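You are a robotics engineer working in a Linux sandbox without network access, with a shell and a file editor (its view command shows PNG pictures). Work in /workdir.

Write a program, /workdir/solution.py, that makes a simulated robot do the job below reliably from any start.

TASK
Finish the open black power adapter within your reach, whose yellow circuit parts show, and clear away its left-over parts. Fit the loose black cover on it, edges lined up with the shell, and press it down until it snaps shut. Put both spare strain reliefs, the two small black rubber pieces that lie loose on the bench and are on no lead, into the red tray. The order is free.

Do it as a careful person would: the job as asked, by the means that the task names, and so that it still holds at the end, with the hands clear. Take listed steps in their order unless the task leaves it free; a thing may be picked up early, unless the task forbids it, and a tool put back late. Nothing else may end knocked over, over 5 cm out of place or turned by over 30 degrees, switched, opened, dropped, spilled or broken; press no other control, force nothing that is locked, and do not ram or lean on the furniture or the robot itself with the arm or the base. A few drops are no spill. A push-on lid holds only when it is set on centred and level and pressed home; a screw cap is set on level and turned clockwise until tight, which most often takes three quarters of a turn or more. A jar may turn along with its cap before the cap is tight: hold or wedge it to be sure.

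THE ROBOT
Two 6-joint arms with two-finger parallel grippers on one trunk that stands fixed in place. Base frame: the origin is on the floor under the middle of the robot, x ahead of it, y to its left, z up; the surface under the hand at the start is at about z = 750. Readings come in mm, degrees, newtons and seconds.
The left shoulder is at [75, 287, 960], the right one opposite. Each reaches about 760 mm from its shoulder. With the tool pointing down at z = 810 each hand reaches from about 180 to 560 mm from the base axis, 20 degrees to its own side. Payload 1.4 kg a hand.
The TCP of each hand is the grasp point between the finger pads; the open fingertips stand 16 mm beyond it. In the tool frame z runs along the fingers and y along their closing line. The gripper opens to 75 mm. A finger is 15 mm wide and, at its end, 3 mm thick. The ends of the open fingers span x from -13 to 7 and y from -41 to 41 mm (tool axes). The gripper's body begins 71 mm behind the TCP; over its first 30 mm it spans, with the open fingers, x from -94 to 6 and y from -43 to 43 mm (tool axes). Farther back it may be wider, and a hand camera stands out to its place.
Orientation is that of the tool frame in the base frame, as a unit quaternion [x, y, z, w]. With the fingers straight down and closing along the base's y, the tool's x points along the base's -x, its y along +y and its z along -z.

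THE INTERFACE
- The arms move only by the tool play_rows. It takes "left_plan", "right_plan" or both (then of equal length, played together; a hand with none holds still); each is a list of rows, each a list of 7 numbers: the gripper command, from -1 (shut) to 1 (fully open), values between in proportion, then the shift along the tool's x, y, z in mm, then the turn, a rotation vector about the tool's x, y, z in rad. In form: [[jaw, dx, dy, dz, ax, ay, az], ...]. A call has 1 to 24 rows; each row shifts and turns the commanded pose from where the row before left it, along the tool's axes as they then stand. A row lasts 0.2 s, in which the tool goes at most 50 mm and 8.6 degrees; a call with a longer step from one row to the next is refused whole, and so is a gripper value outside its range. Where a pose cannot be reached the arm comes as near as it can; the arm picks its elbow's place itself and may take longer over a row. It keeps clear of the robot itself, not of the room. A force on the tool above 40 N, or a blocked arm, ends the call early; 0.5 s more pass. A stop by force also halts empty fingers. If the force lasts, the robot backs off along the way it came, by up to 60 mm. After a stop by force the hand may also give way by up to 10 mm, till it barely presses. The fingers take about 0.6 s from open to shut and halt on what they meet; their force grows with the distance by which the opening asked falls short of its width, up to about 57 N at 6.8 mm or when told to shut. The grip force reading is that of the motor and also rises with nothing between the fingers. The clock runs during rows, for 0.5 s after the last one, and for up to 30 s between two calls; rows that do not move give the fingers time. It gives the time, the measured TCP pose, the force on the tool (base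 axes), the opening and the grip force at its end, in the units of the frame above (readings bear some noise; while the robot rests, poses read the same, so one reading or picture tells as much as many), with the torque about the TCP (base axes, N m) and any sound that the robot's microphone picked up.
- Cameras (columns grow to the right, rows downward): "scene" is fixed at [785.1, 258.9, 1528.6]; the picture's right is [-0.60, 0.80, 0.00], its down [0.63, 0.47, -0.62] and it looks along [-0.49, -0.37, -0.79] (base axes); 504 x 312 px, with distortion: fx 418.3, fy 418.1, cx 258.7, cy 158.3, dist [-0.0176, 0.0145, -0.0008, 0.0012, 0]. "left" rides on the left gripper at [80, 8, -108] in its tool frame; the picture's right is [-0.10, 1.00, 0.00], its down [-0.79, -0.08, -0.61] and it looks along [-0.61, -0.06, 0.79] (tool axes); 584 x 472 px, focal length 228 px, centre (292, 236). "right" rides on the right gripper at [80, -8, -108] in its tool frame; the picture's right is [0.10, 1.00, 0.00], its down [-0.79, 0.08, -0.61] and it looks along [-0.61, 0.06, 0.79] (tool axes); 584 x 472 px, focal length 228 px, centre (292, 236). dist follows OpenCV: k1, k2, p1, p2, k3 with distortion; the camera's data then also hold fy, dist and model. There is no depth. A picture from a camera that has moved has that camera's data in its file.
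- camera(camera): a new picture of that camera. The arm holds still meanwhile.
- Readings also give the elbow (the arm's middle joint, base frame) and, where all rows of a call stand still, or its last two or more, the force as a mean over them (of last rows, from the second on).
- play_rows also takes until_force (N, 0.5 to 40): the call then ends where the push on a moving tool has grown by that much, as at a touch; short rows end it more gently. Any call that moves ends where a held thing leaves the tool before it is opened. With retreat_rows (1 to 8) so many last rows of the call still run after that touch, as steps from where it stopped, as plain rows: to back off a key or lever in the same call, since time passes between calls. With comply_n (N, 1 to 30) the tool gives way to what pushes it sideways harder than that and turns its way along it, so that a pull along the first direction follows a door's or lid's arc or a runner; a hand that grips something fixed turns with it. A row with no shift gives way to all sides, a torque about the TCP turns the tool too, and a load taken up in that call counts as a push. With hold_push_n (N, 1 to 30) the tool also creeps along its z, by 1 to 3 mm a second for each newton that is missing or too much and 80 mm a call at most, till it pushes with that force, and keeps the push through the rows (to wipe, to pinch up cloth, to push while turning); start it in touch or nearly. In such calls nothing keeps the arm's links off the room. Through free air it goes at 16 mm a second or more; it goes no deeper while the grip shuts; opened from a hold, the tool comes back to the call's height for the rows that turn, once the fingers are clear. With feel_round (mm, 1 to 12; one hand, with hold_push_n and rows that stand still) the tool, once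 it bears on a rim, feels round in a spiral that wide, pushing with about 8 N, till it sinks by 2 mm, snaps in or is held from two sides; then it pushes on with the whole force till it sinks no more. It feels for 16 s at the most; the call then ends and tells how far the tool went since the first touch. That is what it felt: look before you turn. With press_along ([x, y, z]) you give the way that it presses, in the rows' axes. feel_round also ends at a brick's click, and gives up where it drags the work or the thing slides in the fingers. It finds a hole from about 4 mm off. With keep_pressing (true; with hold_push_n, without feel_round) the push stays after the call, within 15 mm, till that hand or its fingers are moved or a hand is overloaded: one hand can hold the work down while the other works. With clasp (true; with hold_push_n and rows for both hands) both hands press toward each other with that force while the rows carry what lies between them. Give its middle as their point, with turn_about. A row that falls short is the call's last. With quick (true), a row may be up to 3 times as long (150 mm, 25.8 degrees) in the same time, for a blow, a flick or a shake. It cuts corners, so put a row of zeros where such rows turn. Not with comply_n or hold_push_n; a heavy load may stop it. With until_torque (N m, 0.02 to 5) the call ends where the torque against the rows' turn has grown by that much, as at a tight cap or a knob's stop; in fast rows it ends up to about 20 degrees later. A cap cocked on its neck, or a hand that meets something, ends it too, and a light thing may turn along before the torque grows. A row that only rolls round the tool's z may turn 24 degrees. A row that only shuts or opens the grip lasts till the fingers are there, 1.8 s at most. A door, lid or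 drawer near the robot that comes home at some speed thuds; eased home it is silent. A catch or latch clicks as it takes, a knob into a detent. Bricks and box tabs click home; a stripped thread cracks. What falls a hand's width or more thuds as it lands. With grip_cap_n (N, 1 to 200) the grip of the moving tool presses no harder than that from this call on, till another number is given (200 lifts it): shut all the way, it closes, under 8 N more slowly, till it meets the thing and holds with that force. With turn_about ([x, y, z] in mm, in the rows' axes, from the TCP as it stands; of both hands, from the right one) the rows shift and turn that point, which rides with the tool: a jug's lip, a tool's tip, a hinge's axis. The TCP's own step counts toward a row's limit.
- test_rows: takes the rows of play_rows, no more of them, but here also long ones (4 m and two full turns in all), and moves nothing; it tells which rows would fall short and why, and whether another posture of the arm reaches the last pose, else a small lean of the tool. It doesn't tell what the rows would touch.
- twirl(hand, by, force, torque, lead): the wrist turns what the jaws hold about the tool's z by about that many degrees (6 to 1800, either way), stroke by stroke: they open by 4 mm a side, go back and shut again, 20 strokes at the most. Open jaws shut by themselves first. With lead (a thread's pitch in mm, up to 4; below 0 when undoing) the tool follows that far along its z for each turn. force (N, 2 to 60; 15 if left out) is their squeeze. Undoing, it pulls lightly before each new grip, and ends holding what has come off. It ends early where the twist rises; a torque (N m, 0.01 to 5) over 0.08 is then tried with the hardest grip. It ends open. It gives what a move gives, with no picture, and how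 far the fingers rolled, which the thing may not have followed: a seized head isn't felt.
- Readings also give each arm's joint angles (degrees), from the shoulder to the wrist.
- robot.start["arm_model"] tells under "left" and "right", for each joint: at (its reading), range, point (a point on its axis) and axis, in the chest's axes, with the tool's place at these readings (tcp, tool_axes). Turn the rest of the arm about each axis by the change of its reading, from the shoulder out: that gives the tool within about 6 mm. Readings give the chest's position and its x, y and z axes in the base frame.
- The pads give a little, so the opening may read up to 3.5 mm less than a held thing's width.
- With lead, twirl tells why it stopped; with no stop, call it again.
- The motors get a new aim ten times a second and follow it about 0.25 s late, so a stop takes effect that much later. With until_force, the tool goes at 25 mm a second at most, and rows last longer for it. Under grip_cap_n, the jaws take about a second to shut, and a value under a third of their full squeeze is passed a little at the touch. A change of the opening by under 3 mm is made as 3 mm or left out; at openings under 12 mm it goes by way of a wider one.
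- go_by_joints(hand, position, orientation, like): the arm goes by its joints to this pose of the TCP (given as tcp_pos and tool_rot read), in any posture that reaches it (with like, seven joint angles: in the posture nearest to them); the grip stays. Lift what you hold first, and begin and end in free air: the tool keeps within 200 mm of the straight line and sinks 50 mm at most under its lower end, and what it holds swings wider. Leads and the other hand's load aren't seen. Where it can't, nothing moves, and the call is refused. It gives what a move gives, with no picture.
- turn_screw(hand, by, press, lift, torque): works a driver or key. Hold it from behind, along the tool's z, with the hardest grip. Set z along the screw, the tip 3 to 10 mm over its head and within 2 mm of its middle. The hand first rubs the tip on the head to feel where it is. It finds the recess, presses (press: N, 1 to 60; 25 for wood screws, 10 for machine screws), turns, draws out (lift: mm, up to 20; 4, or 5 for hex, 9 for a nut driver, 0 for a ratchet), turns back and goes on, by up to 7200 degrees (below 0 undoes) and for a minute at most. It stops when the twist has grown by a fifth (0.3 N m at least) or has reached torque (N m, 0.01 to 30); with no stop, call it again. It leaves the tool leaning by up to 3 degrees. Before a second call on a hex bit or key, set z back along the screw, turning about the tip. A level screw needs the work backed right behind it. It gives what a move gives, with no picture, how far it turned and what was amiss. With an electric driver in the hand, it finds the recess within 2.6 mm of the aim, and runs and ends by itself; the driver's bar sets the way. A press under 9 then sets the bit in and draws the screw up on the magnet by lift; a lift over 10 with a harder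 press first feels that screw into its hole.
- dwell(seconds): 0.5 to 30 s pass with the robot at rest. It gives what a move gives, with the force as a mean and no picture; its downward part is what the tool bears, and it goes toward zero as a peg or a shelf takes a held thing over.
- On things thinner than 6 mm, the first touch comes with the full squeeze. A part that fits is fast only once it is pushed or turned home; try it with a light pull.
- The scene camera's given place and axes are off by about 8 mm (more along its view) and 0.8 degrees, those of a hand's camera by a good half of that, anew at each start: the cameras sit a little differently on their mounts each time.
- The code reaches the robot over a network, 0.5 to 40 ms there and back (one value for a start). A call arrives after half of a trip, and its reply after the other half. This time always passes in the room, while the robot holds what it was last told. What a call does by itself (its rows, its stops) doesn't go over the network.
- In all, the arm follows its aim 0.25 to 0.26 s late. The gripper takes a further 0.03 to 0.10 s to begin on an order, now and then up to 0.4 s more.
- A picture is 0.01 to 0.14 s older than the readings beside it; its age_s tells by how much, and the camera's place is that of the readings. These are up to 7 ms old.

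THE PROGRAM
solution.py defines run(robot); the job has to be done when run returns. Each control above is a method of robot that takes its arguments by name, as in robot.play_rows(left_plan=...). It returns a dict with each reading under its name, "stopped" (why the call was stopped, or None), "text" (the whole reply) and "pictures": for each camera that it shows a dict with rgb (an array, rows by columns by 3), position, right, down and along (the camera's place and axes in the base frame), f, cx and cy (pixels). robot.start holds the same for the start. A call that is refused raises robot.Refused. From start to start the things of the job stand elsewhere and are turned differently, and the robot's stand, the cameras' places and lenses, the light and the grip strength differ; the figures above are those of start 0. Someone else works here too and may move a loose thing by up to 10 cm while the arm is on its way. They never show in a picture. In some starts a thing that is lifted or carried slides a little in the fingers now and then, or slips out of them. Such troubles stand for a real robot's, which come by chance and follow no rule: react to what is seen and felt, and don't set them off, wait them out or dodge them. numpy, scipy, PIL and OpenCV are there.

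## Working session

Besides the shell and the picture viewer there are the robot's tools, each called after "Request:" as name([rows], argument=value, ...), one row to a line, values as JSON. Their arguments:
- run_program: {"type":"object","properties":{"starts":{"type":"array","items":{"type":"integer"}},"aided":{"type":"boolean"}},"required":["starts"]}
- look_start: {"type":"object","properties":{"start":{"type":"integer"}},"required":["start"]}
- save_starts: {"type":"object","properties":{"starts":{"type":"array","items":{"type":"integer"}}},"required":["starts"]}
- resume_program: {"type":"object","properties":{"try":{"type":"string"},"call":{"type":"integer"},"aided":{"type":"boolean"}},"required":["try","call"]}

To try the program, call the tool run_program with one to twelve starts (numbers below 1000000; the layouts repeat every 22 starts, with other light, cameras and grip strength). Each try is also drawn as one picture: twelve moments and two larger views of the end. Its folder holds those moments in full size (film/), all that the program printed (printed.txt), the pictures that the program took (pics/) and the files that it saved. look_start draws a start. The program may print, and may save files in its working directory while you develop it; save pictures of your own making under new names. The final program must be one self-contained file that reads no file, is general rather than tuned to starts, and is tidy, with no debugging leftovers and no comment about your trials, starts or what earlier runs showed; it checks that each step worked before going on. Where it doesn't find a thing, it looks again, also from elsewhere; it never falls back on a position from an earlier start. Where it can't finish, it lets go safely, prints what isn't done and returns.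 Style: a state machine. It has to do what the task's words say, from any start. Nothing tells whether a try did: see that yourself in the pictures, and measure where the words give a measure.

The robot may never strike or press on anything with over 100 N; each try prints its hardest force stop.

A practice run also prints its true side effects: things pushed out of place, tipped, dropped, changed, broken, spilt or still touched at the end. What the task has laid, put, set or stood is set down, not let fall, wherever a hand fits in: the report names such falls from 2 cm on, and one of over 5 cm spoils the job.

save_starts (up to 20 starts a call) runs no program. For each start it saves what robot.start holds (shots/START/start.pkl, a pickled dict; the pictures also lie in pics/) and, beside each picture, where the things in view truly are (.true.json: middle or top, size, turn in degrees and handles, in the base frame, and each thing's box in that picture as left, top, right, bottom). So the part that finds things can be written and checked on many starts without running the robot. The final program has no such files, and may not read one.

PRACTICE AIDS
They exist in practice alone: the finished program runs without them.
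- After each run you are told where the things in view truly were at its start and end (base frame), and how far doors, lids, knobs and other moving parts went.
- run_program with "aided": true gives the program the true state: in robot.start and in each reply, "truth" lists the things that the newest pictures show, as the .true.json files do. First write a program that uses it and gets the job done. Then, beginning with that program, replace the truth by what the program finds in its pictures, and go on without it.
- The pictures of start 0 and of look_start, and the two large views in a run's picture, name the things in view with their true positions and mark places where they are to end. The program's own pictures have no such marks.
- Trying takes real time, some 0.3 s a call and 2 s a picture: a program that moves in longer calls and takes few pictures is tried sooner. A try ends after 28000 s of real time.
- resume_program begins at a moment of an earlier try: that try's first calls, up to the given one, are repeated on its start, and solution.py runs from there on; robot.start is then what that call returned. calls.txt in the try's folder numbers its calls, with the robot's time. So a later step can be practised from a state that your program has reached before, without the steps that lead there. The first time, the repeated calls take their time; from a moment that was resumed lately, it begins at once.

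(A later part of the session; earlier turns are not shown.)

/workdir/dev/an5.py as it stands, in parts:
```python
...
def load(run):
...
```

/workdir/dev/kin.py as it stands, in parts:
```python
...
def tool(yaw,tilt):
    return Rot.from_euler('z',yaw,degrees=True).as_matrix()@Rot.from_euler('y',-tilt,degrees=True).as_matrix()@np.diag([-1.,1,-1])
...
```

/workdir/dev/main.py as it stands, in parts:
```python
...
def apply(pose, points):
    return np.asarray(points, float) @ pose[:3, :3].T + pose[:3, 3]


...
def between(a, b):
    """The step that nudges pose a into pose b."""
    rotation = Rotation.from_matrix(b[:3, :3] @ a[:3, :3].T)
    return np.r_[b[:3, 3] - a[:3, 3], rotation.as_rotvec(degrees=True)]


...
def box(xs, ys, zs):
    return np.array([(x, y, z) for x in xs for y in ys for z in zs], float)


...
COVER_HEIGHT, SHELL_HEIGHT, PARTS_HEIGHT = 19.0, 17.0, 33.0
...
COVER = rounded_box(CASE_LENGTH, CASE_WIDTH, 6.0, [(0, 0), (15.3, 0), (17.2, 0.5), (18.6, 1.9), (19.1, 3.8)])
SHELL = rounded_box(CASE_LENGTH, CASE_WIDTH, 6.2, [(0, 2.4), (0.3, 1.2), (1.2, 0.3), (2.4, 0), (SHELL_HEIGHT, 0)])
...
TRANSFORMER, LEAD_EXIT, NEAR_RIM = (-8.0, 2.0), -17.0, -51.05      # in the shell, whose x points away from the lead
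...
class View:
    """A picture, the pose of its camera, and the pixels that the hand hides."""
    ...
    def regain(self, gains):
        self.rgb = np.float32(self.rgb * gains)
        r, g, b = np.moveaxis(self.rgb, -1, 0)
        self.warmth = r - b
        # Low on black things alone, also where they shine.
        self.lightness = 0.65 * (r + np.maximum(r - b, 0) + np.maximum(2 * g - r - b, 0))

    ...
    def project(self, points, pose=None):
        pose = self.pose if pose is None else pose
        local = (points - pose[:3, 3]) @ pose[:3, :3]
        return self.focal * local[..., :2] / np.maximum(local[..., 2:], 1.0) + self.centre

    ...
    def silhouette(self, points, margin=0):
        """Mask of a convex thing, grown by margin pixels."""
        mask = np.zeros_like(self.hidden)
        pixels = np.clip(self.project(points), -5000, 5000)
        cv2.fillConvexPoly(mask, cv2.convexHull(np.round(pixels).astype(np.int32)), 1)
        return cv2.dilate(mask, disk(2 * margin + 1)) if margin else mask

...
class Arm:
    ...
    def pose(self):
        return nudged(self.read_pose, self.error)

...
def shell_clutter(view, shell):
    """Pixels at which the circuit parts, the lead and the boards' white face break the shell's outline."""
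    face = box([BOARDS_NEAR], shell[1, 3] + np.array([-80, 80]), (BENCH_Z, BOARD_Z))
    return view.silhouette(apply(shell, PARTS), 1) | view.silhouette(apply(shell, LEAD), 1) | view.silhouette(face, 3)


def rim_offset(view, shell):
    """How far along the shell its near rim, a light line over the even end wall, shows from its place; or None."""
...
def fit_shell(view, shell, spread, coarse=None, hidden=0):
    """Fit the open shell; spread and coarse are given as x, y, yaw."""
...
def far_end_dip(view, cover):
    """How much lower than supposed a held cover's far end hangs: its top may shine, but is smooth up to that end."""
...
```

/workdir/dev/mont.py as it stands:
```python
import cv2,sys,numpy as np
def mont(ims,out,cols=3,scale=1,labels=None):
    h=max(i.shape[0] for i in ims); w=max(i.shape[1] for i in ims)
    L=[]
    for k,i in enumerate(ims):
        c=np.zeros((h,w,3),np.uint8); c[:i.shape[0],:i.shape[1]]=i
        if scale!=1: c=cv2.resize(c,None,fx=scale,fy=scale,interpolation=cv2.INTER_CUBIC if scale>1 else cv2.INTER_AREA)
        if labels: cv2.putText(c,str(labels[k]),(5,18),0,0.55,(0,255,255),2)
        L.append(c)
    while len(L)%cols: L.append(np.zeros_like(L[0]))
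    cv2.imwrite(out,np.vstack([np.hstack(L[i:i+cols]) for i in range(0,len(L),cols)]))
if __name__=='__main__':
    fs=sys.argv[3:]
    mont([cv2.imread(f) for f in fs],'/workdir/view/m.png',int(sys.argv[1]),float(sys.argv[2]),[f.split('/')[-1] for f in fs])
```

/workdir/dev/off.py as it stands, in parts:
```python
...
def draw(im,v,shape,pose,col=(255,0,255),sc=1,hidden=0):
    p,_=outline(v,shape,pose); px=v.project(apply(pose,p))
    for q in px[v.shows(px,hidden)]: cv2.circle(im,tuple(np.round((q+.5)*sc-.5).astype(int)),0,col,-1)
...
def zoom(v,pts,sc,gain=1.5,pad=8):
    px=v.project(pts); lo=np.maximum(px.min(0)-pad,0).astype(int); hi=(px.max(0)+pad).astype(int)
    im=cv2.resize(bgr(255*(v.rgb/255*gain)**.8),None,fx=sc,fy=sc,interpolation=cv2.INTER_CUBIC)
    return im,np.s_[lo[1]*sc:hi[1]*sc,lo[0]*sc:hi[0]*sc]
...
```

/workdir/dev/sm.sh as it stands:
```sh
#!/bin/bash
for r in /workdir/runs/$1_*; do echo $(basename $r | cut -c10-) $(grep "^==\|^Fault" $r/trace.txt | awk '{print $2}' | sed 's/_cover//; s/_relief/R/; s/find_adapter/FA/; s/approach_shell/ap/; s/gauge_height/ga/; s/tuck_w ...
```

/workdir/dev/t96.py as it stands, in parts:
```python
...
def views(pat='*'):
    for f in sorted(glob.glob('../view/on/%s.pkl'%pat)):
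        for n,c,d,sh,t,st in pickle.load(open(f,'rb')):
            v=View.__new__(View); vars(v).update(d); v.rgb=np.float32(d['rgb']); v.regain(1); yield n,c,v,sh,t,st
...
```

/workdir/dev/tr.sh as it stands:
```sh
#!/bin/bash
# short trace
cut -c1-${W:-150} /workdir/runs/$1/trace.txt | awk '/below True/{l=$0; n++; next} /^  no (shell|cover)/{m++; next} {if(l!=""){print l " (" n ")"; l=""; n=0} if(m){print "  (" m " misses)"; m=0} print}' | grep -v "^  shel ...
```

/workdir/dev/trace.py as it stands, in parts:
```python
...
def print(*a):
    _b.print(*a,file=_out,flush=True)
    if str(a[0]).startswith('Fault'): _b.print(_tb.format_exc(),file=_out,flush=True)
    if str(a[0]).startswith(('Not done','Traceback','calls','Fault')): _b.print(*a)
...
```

```bash
cd /workdir/dev; ./sm.sh 105; python3 t110.py 105_start339 105_start350; grep -h "creep failed" ../runs/105_*/trace.txt | head -20; W=170 ./tr.sh 105_start350 60
```

```text
339 [A] [P] ct [R] [R] | bottoms 2
349 [A] [P] ct [R] findR gripR setR_aside [R] | bottoms 3
350 [A] [P] ct [R] findR gripR setR_aside [R] | bottoms 4
351 [A] [P] ct [R] [R] | bottoms 2
352 [A] square slide check [P] ct [R] [R] | bottoms 2
353 [A] [P] ct [R] [R] | bottoms 2
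354 [A] [P] ct [R] [R] | bottoms 2
355 [A] [P] ct [R] [R] | bottoms 2
105_start339
   0 elbow  70  | j1 up  0.87 (11) dn -0.59 ( 3) | j2 up  0.18 (20) dn -0.60 (10) | j3 up -0.07 ( 4) dn -0.21 (21)
 100 elbow  69  | j1 up  0.76 (11) dn -0.16 ( 3) | j2 up  0.18 (36) dn -0.30 (10) | j3 up -0.04 ( 9) dn -0.17 (45)
105_start350
   0 elbow  80  | j1 up  0.73 (11) dn -0.82 ( 4) | j2 up  0.13 (20) dn -0.42 ( 7) | j3 up  0.16 ( 5) dn -0.16 (25)
 100 elbow  93  | j1 up  0.79 (10) dn  0.15 (15) | j2 up  0.20 (25) dn -0.37 (10) | j3 up  0.28 (12) dn -0.11 (32)
 200 elbow  65  | j1 up  0.90 ( 8) dn -0.00 ( 4) | j2 up  0.15 (10) dn -0.09 ( 5) | j3 up -0.12 ( 3) dn -0.10 (12)
 300 elbow 109  | j1 up  0.64 (20) dn  0.15 ( 1) | j2 up  0.14 (14) dn -0.25 (11) | j3 up -0.23 ( 6) dn -0.12 (26)
  creep failed [ 0.8  0.4 -1.   0.1  0.3  0. ] F0.4
== find_adapter #4
  (1 misses)
== approach_shell #11
== gauge_height #15
  feel True tip z 757.9
  gauge True 1.8
== tuck_wire #33
== tuck_wire #62
== grip_cover #64
  grip 57.5
  seeming [-17.6  53.3 755.1  -0.    0.3   2. ]
== line_up_cover #87
  #98 below True rel [ 0.4  0.4 40.8  0.2 -0.3  0.1] shell (-16.8 51.6 754.5 y2.0) (2)
== seat_cover #98
  #132 below True rel [ 0.2 -0.6 27.7  0.   0.  -0.1] shell (-16.7 53.0 754.2 y2.0) (3)
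  creep failed [ 0.8  0.4 -1.   0.1  0.3  0. ] F0.4
  #173 below False rel [-0.5 -0.3 26.1 -0.2  1.3  0. ] shell (-16.7 53.0 754.2 y2.0)
  #179 below False rel [-0.4 -0.2 26.7 -0.1  0.7 -0.2] shell (-16.7 53.0 754.2 y2.0)
  #181 below False rel [-0.4 -0.1 26.7 -0.1  0.7 -0.2] shell (-16.7 53.0 754.2 y2.0)
== check_cover #183
  #184 on shell [ 1.1  1.2 20.7  0.1 -3.3  0.5] truth [ 0.   0.  20.5] yaw 0 tilt 3 | adapter [453.0, 49.0] -133 0
== square_cover #184
  grip 57.8
  #198 on shell [ 0.   0.  18.7  0.2  0.  -0. ] truth [ 0.   0.  19.5] yaw 0 tilt 0 | adapter [453.0, 49.0] -133 0
== press_cover #198
  feel True tip z 792.5
   #229 play_rows: heard: snap
== check_cover #232
  #233 on shell [ 0.   0.  17.4  0.3  0.3 -0. ] truth [ 0.   0.  18.5] yaw 0 tilt 0 | adapter [453.0, 49.0] -133 0
== check_tray #236
  tray (170.7 6.2 750.0 y-88.9) has []
== find_relief #241
  relief True (-30.3 -8.1 760.0 y-75.2) right
== grip_relief #249
  plan lean 10 open 21 skew -180
  refit (-30.3 -8.3 760.0 y-73.9) c51 s0.82
  refit (-30.4 -7.6 760.0 y-74.4) c55 s0.82
  feel True tip z 757.3
  refit (-30.2 -8.6 760.0 y-73.7) c54 s0.92
  #285 bottom True clear 1.3 in hand [ 0.4 -1.9]
  feel True tip z 757.5
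  refit (-30.1 -8.5 760.0 y-74.2) c46 s0.83
  #301 bottom True clear 1.3 in hand [ 1.5 -3.1]
  grip 9.0
== place_relief #303
  tray (170.7 -1.8 750.0 y-88.9) has []
  release [18.   0.   2.5] lean 23 bend 78
  release [0.  0.  2.5] lean 20 bend 63
  feel True tip z 758.4
== check_tray #331
  tray (170.8 -2.4 750.0 y-88.8) has [[175, 2]]
== find_relief #335
  relief True (-155.0 85.8 754.0 y-127.5) left
== grip_relief #342
  plan lean 0 open 36 skew 90
  refit (-156.9 84.5 754.0 y-121.3) c45 s0.82
  refit (-157.0 86.0 754.0 y-121.7) c42 s0.81
  feel True tip z 750.1
  refit (-157.5 85.0 754.0 y-120.2) c40 s0.79
  #376 bottom True clear -0.1 in hand [ 5.6 -0.5]
```

View /workdir/runs/105_start339/film.png

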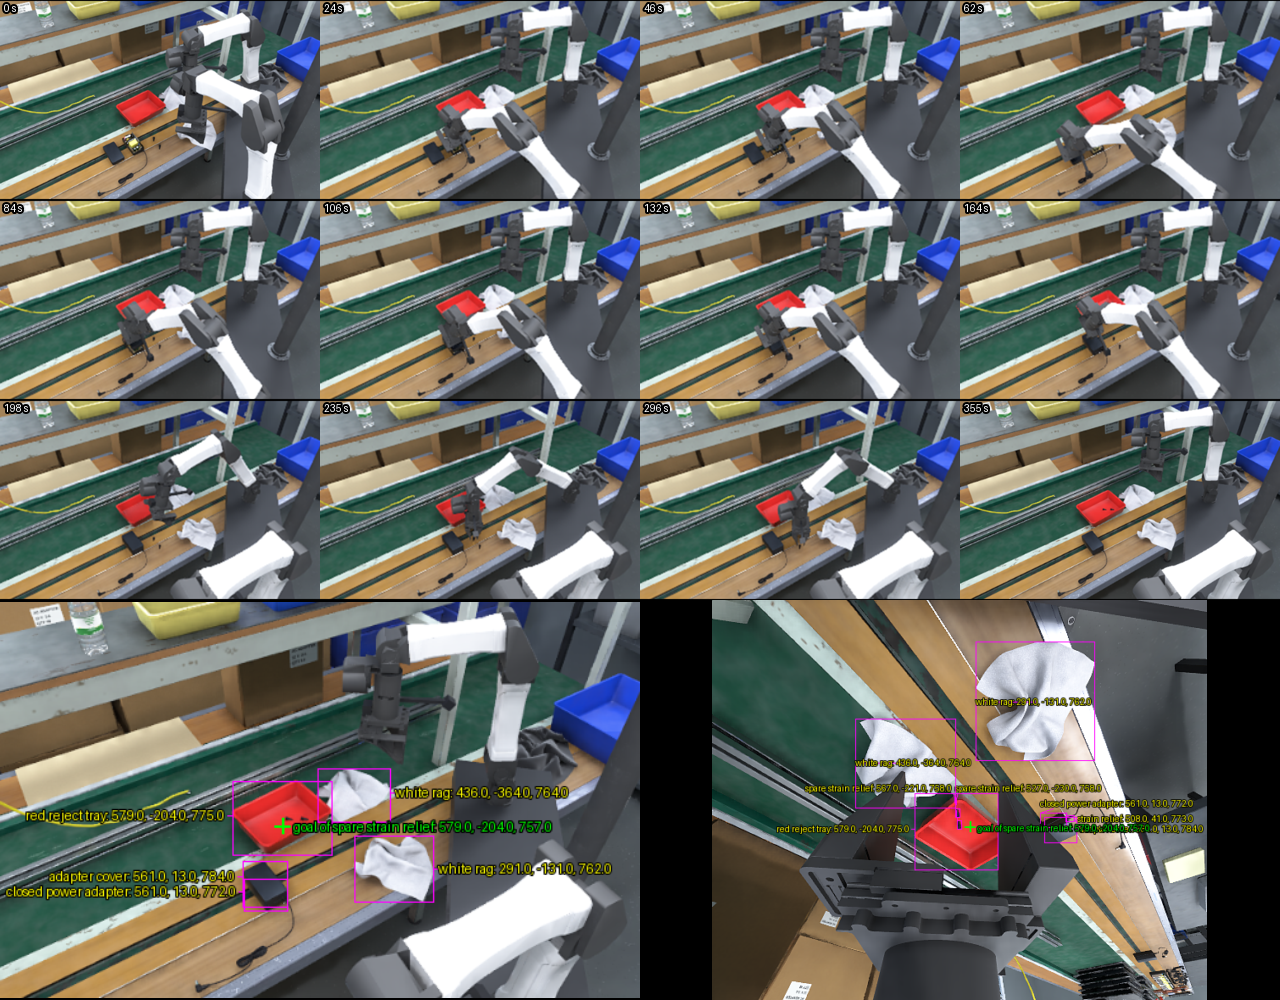

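```bash
cd /workdir/dev; cat off.py | head -60; grep -c "below False" ../runs/105_*/trace.txt; cat > t118.py <<'E'
from off import *
ims=[];lab=[]
for d in pickle.load(open('../runs/105_start350/views.pkl','rb')):
    if d['call'] not in (98,132,173,179,181): continue
    v=View.__new__(View); vars(v).update(d); v.rgb=np.float32(d['rgb']); v.regain(1)
    hid=v.silhouette(apply(v.tool@v.held,COVER),2)
    shell,s=fit_shell(v,v.shell,[.3,4,0],[0,4,0],hid); ro=rim_offset(v,shell)
    print(v.call,'%.2f'%s,ro,between(v.shell,shell)[:3],apply(inv(v.shell),v.pose[:3,3]),far_end_dip(v,v.tool@v.held))
    im,sl=zoom(v,np.r_[apply(v.shell,box([-62,40],(-38,38),(0,37)))],4,1.8,6); draw(im,v,SHELL,shell,(0,255,0),sc=4,hidden=hid|shell_clutter(v,shell)); draw(im,v,COVER,v.tool@v.held,(255,0,255),sc=4)
    for q in v.project(apply(shell,box([NEAR_RIM],range(-9,20,3),[SHELL_HEIGHT]))): cv2.circle(im,tuple(np.round((q+.5)*4-.5).astype(int)),1,(0,0,255),-1)
    ims.append(im[sl]); lab.append(str(v.call))
mont(ims,'../view/m.png',3,0.9,lab)
E
python3 t118.py
```

```text
from main import *
import pickle,json,time,sys
from mont import mont
np.set_printoptions(precision=1,suppress=True,linewidth=200)
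class R: pass
def true_bench(T):
    B=flat(0,0,0,-45); ad=[t['centre'] for t in T if t['name']=='closed power adapter'][0]
    return flat((apply(inv(B),ad)[0]+16.2)*2**.5,0,0,-45)
def tpose(T,name,B):
    return [np.r_[apply(inv(B),t['centre']),wrapped(t['yaw']+90+45,360),t['tilt']] for t in T if t['name']==name]
def start_views(s):
    r=R(); r.start=pickle.load(open(f'../shots/{s}/start.pkl','rb'))
    arms=[Arm(r,h) for h in ('left','right')]
    T=[t for c in ('scene','left','right') for t in json.load(open(f'../shots/{s}/pics/000_{c}.true.json'))['things']]
    T=list({(t['name'],tuple(t['centre'])):t for t in T}.values())
    B=find_bench(View(r.start['pictures']['scene'],white_balance(r.start['pictures']['scene'])),[a.view_of(r.start['pictures'][a.side]) for a in arms])
    for a in arms: a.use_bench(B)
    return B,T,[a.place(a.view_of(r.start['pictures'][a.side])) for a in arms]+[scene_view(r.start['pictures']['scene'],B)]
def old_views(run):
    L=pickle.load(open(f'../runs/{run}/log.pkl','rb')); r=R(); r.start=L[0][2]
    arms={h:Arm(r,h) for h in ('left','right')}; T=r.start['truth']
    B=true_bench(T)
    for a in arms.values(): a.use_bench(B)
    out=[]
    for t,k,rep in L:
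        if t=='shot':
            a=arms[k[0]]; a.note(rep); v=a.place(a.view_of(rep['pictures'][k[0]])); v.tag=k; v.error=a.error; out.append(v)
    return B,T,out
def bgr(x): return np.clip(x,0,255).astype(np.uint8)[:,:,::-1].copy()
def draw(im,v,shape,pose,col=(255,0,255),sc=1,hidden=0):
    p,_=outline(v,shape,pose); px=v.project(apply(pose,p))
    for q in px[v.shows(px,hidden)]: cv2.circle(im,tuple(np.round((q+.5)*sc-.5).astype(int)),0,col,-1)
def P(p): return np.r_[p[:3,3], Rotation.from_matrix(p[:3,:3]).as_rotvec(degrees=True)]
def run_views(run, side='left', pre=None, mount=None):
    """all pictures of one arm in a logged run, placed"""
    L=pickle.load(open(f'../runs/{run}/log.pkl','rb'))
    if pre: L=pickle.load(open(f'../runs/{pre[0]}/log.pkl','rb'))[:pre[1]+1]+L[1:]
    r=R(); r.start=L[0][2]; arms=[Arm(r,h) for h in ('left','right')]; pics=r.start['pictures']
    B=find_bench(View(pics['scene']),[a.view_of(pics[a.side]) for a in arms]); a=arms[side=='right']; a.use_bench(B)
    out=[a.place(a.view_of(pics[side]))]; out[0].call=0
    for i,(n,k,rep) in enumerate(L[1:],1):
        if n!='camera': a.note(rep)
        elif k['camera']==side:
            v=a.place(a.view_of(rep['pictures'][side])); v.call=i; v.tool=a.pose; v.opening=a.opening; v.error=a.error; out.append(v)
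            if len(out)==4: a.mount=fit_mount(out,a.nominal_mount,a.opening)[0]
    return B,out
def line(im,v,pts,col,sc):
    px=(v.project(pts)+.5)*sc-.5
    for q in px: cv2.circle(im,tuple(np.round(q).astype(int)),1,col,-1)
def dense(ring,n=3.):
    out=[]
    for a,b in zip(ring,np.roll(ring,-1,0)):
        k=max(1,int(norm(b-a)/n)); out+=[a+(b-a)*t/k for t in range(k)]
    return np.array(out)
def zoom(v,pts,sc,gain=1.5,pad=8):
    px=v.project(pts); lo=np.maximum(px.min(0)-pad,0).astype(int); hi=(px.max(0)+pad).astype(int)
    im=cv2.resize(bgr(255*(v.rgb/255*gain)**.8),None,fx=sc,fy=sc,interpolation=cv2.INTER_CUBIC)
    return im,np.s_[lo[1]*sc:hi[1]*sc,lo[0]*sc:hi[0]*sc]
def saved_views(run):
    bench,TB,T,D=pickle.load(open(f'../runs/{run}/views.pkl','rb')); W=[]
../runs/105_start339/trace.txt:0
../runs/105_start349/trace.txt:0
../runs/105_start350/trace.txt:3
../runs/105_start351/trace.txt:0
../runs/105_start352/trace.txt:0
../runs/105_start353/trace.txt:0
../runs/105_start354/trace.txt:0
../runs/105_start355/trace.txt:0
98 1.00 -2.4868995751603507e-14 [-0.  0.  0.] [-122.6    9.3  132.2] 0
132 0.84 -2.4868995751603507e-14 [ 0. -0.  0.] [-125.2    9.1  117.4] 1.3444301416769093
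173 0.79 None [0. 0. 0.] [-126.4    9.4  116.5] 0.016384208430935132
179 0.83 None [0.  0.1 0. ] [-127.3    9.8  115.8] 0.26638420843091026
181 0.82 None [0.  0.1 0. ] [-127.3    9.9  115.8] 0.016384208430938685
```

View /workdir/view/m.png

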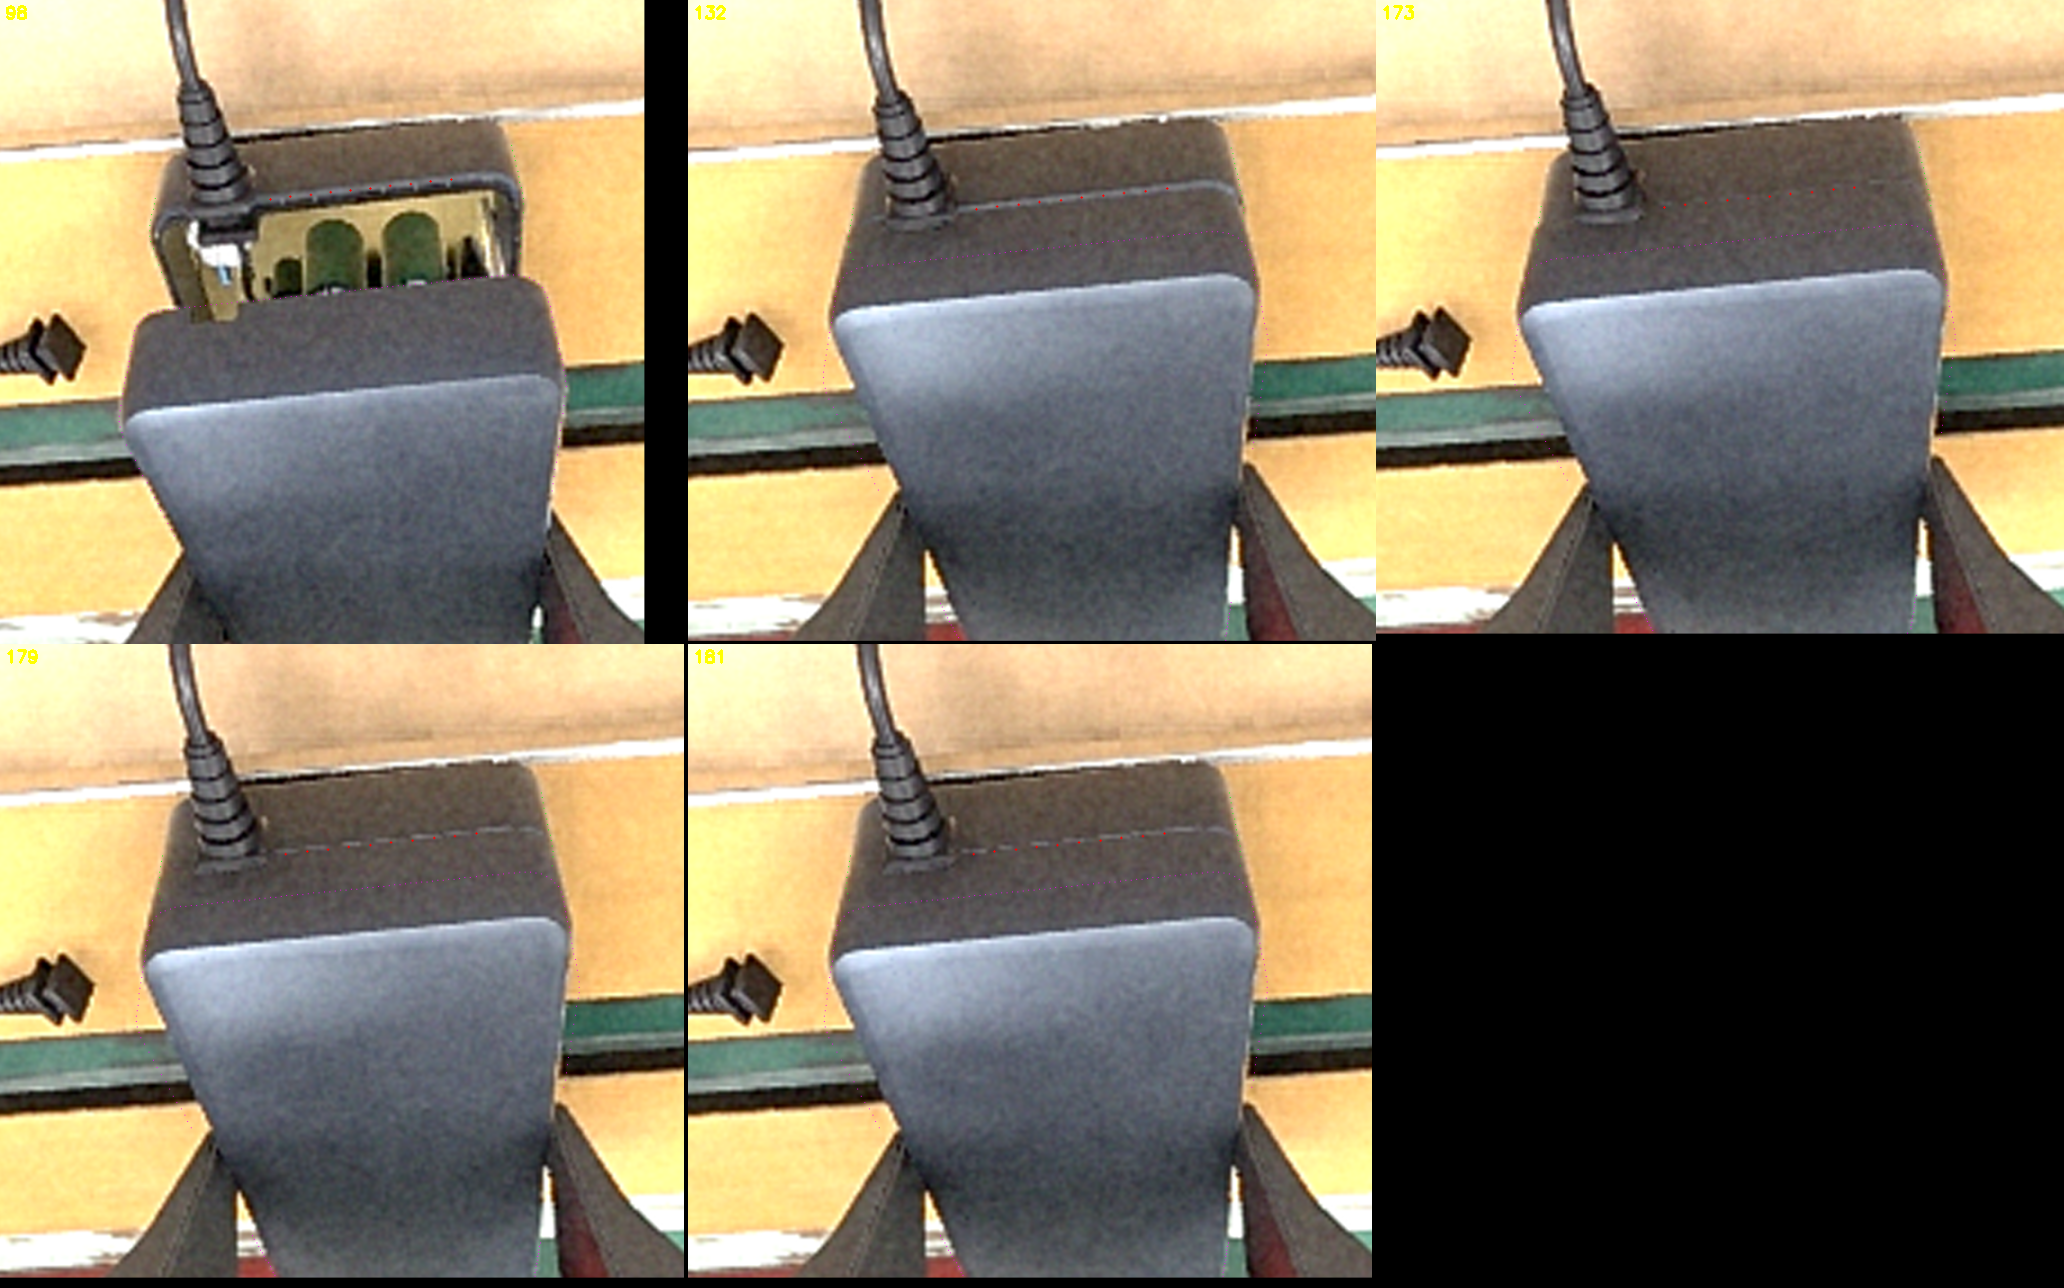

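```bash
cd /workdir; cp -r src src_105; df -h /workdir | tail -1; du -sh runs
```

```text
/dev/vda        252G   29G   54G  35% /
24G	runs
```

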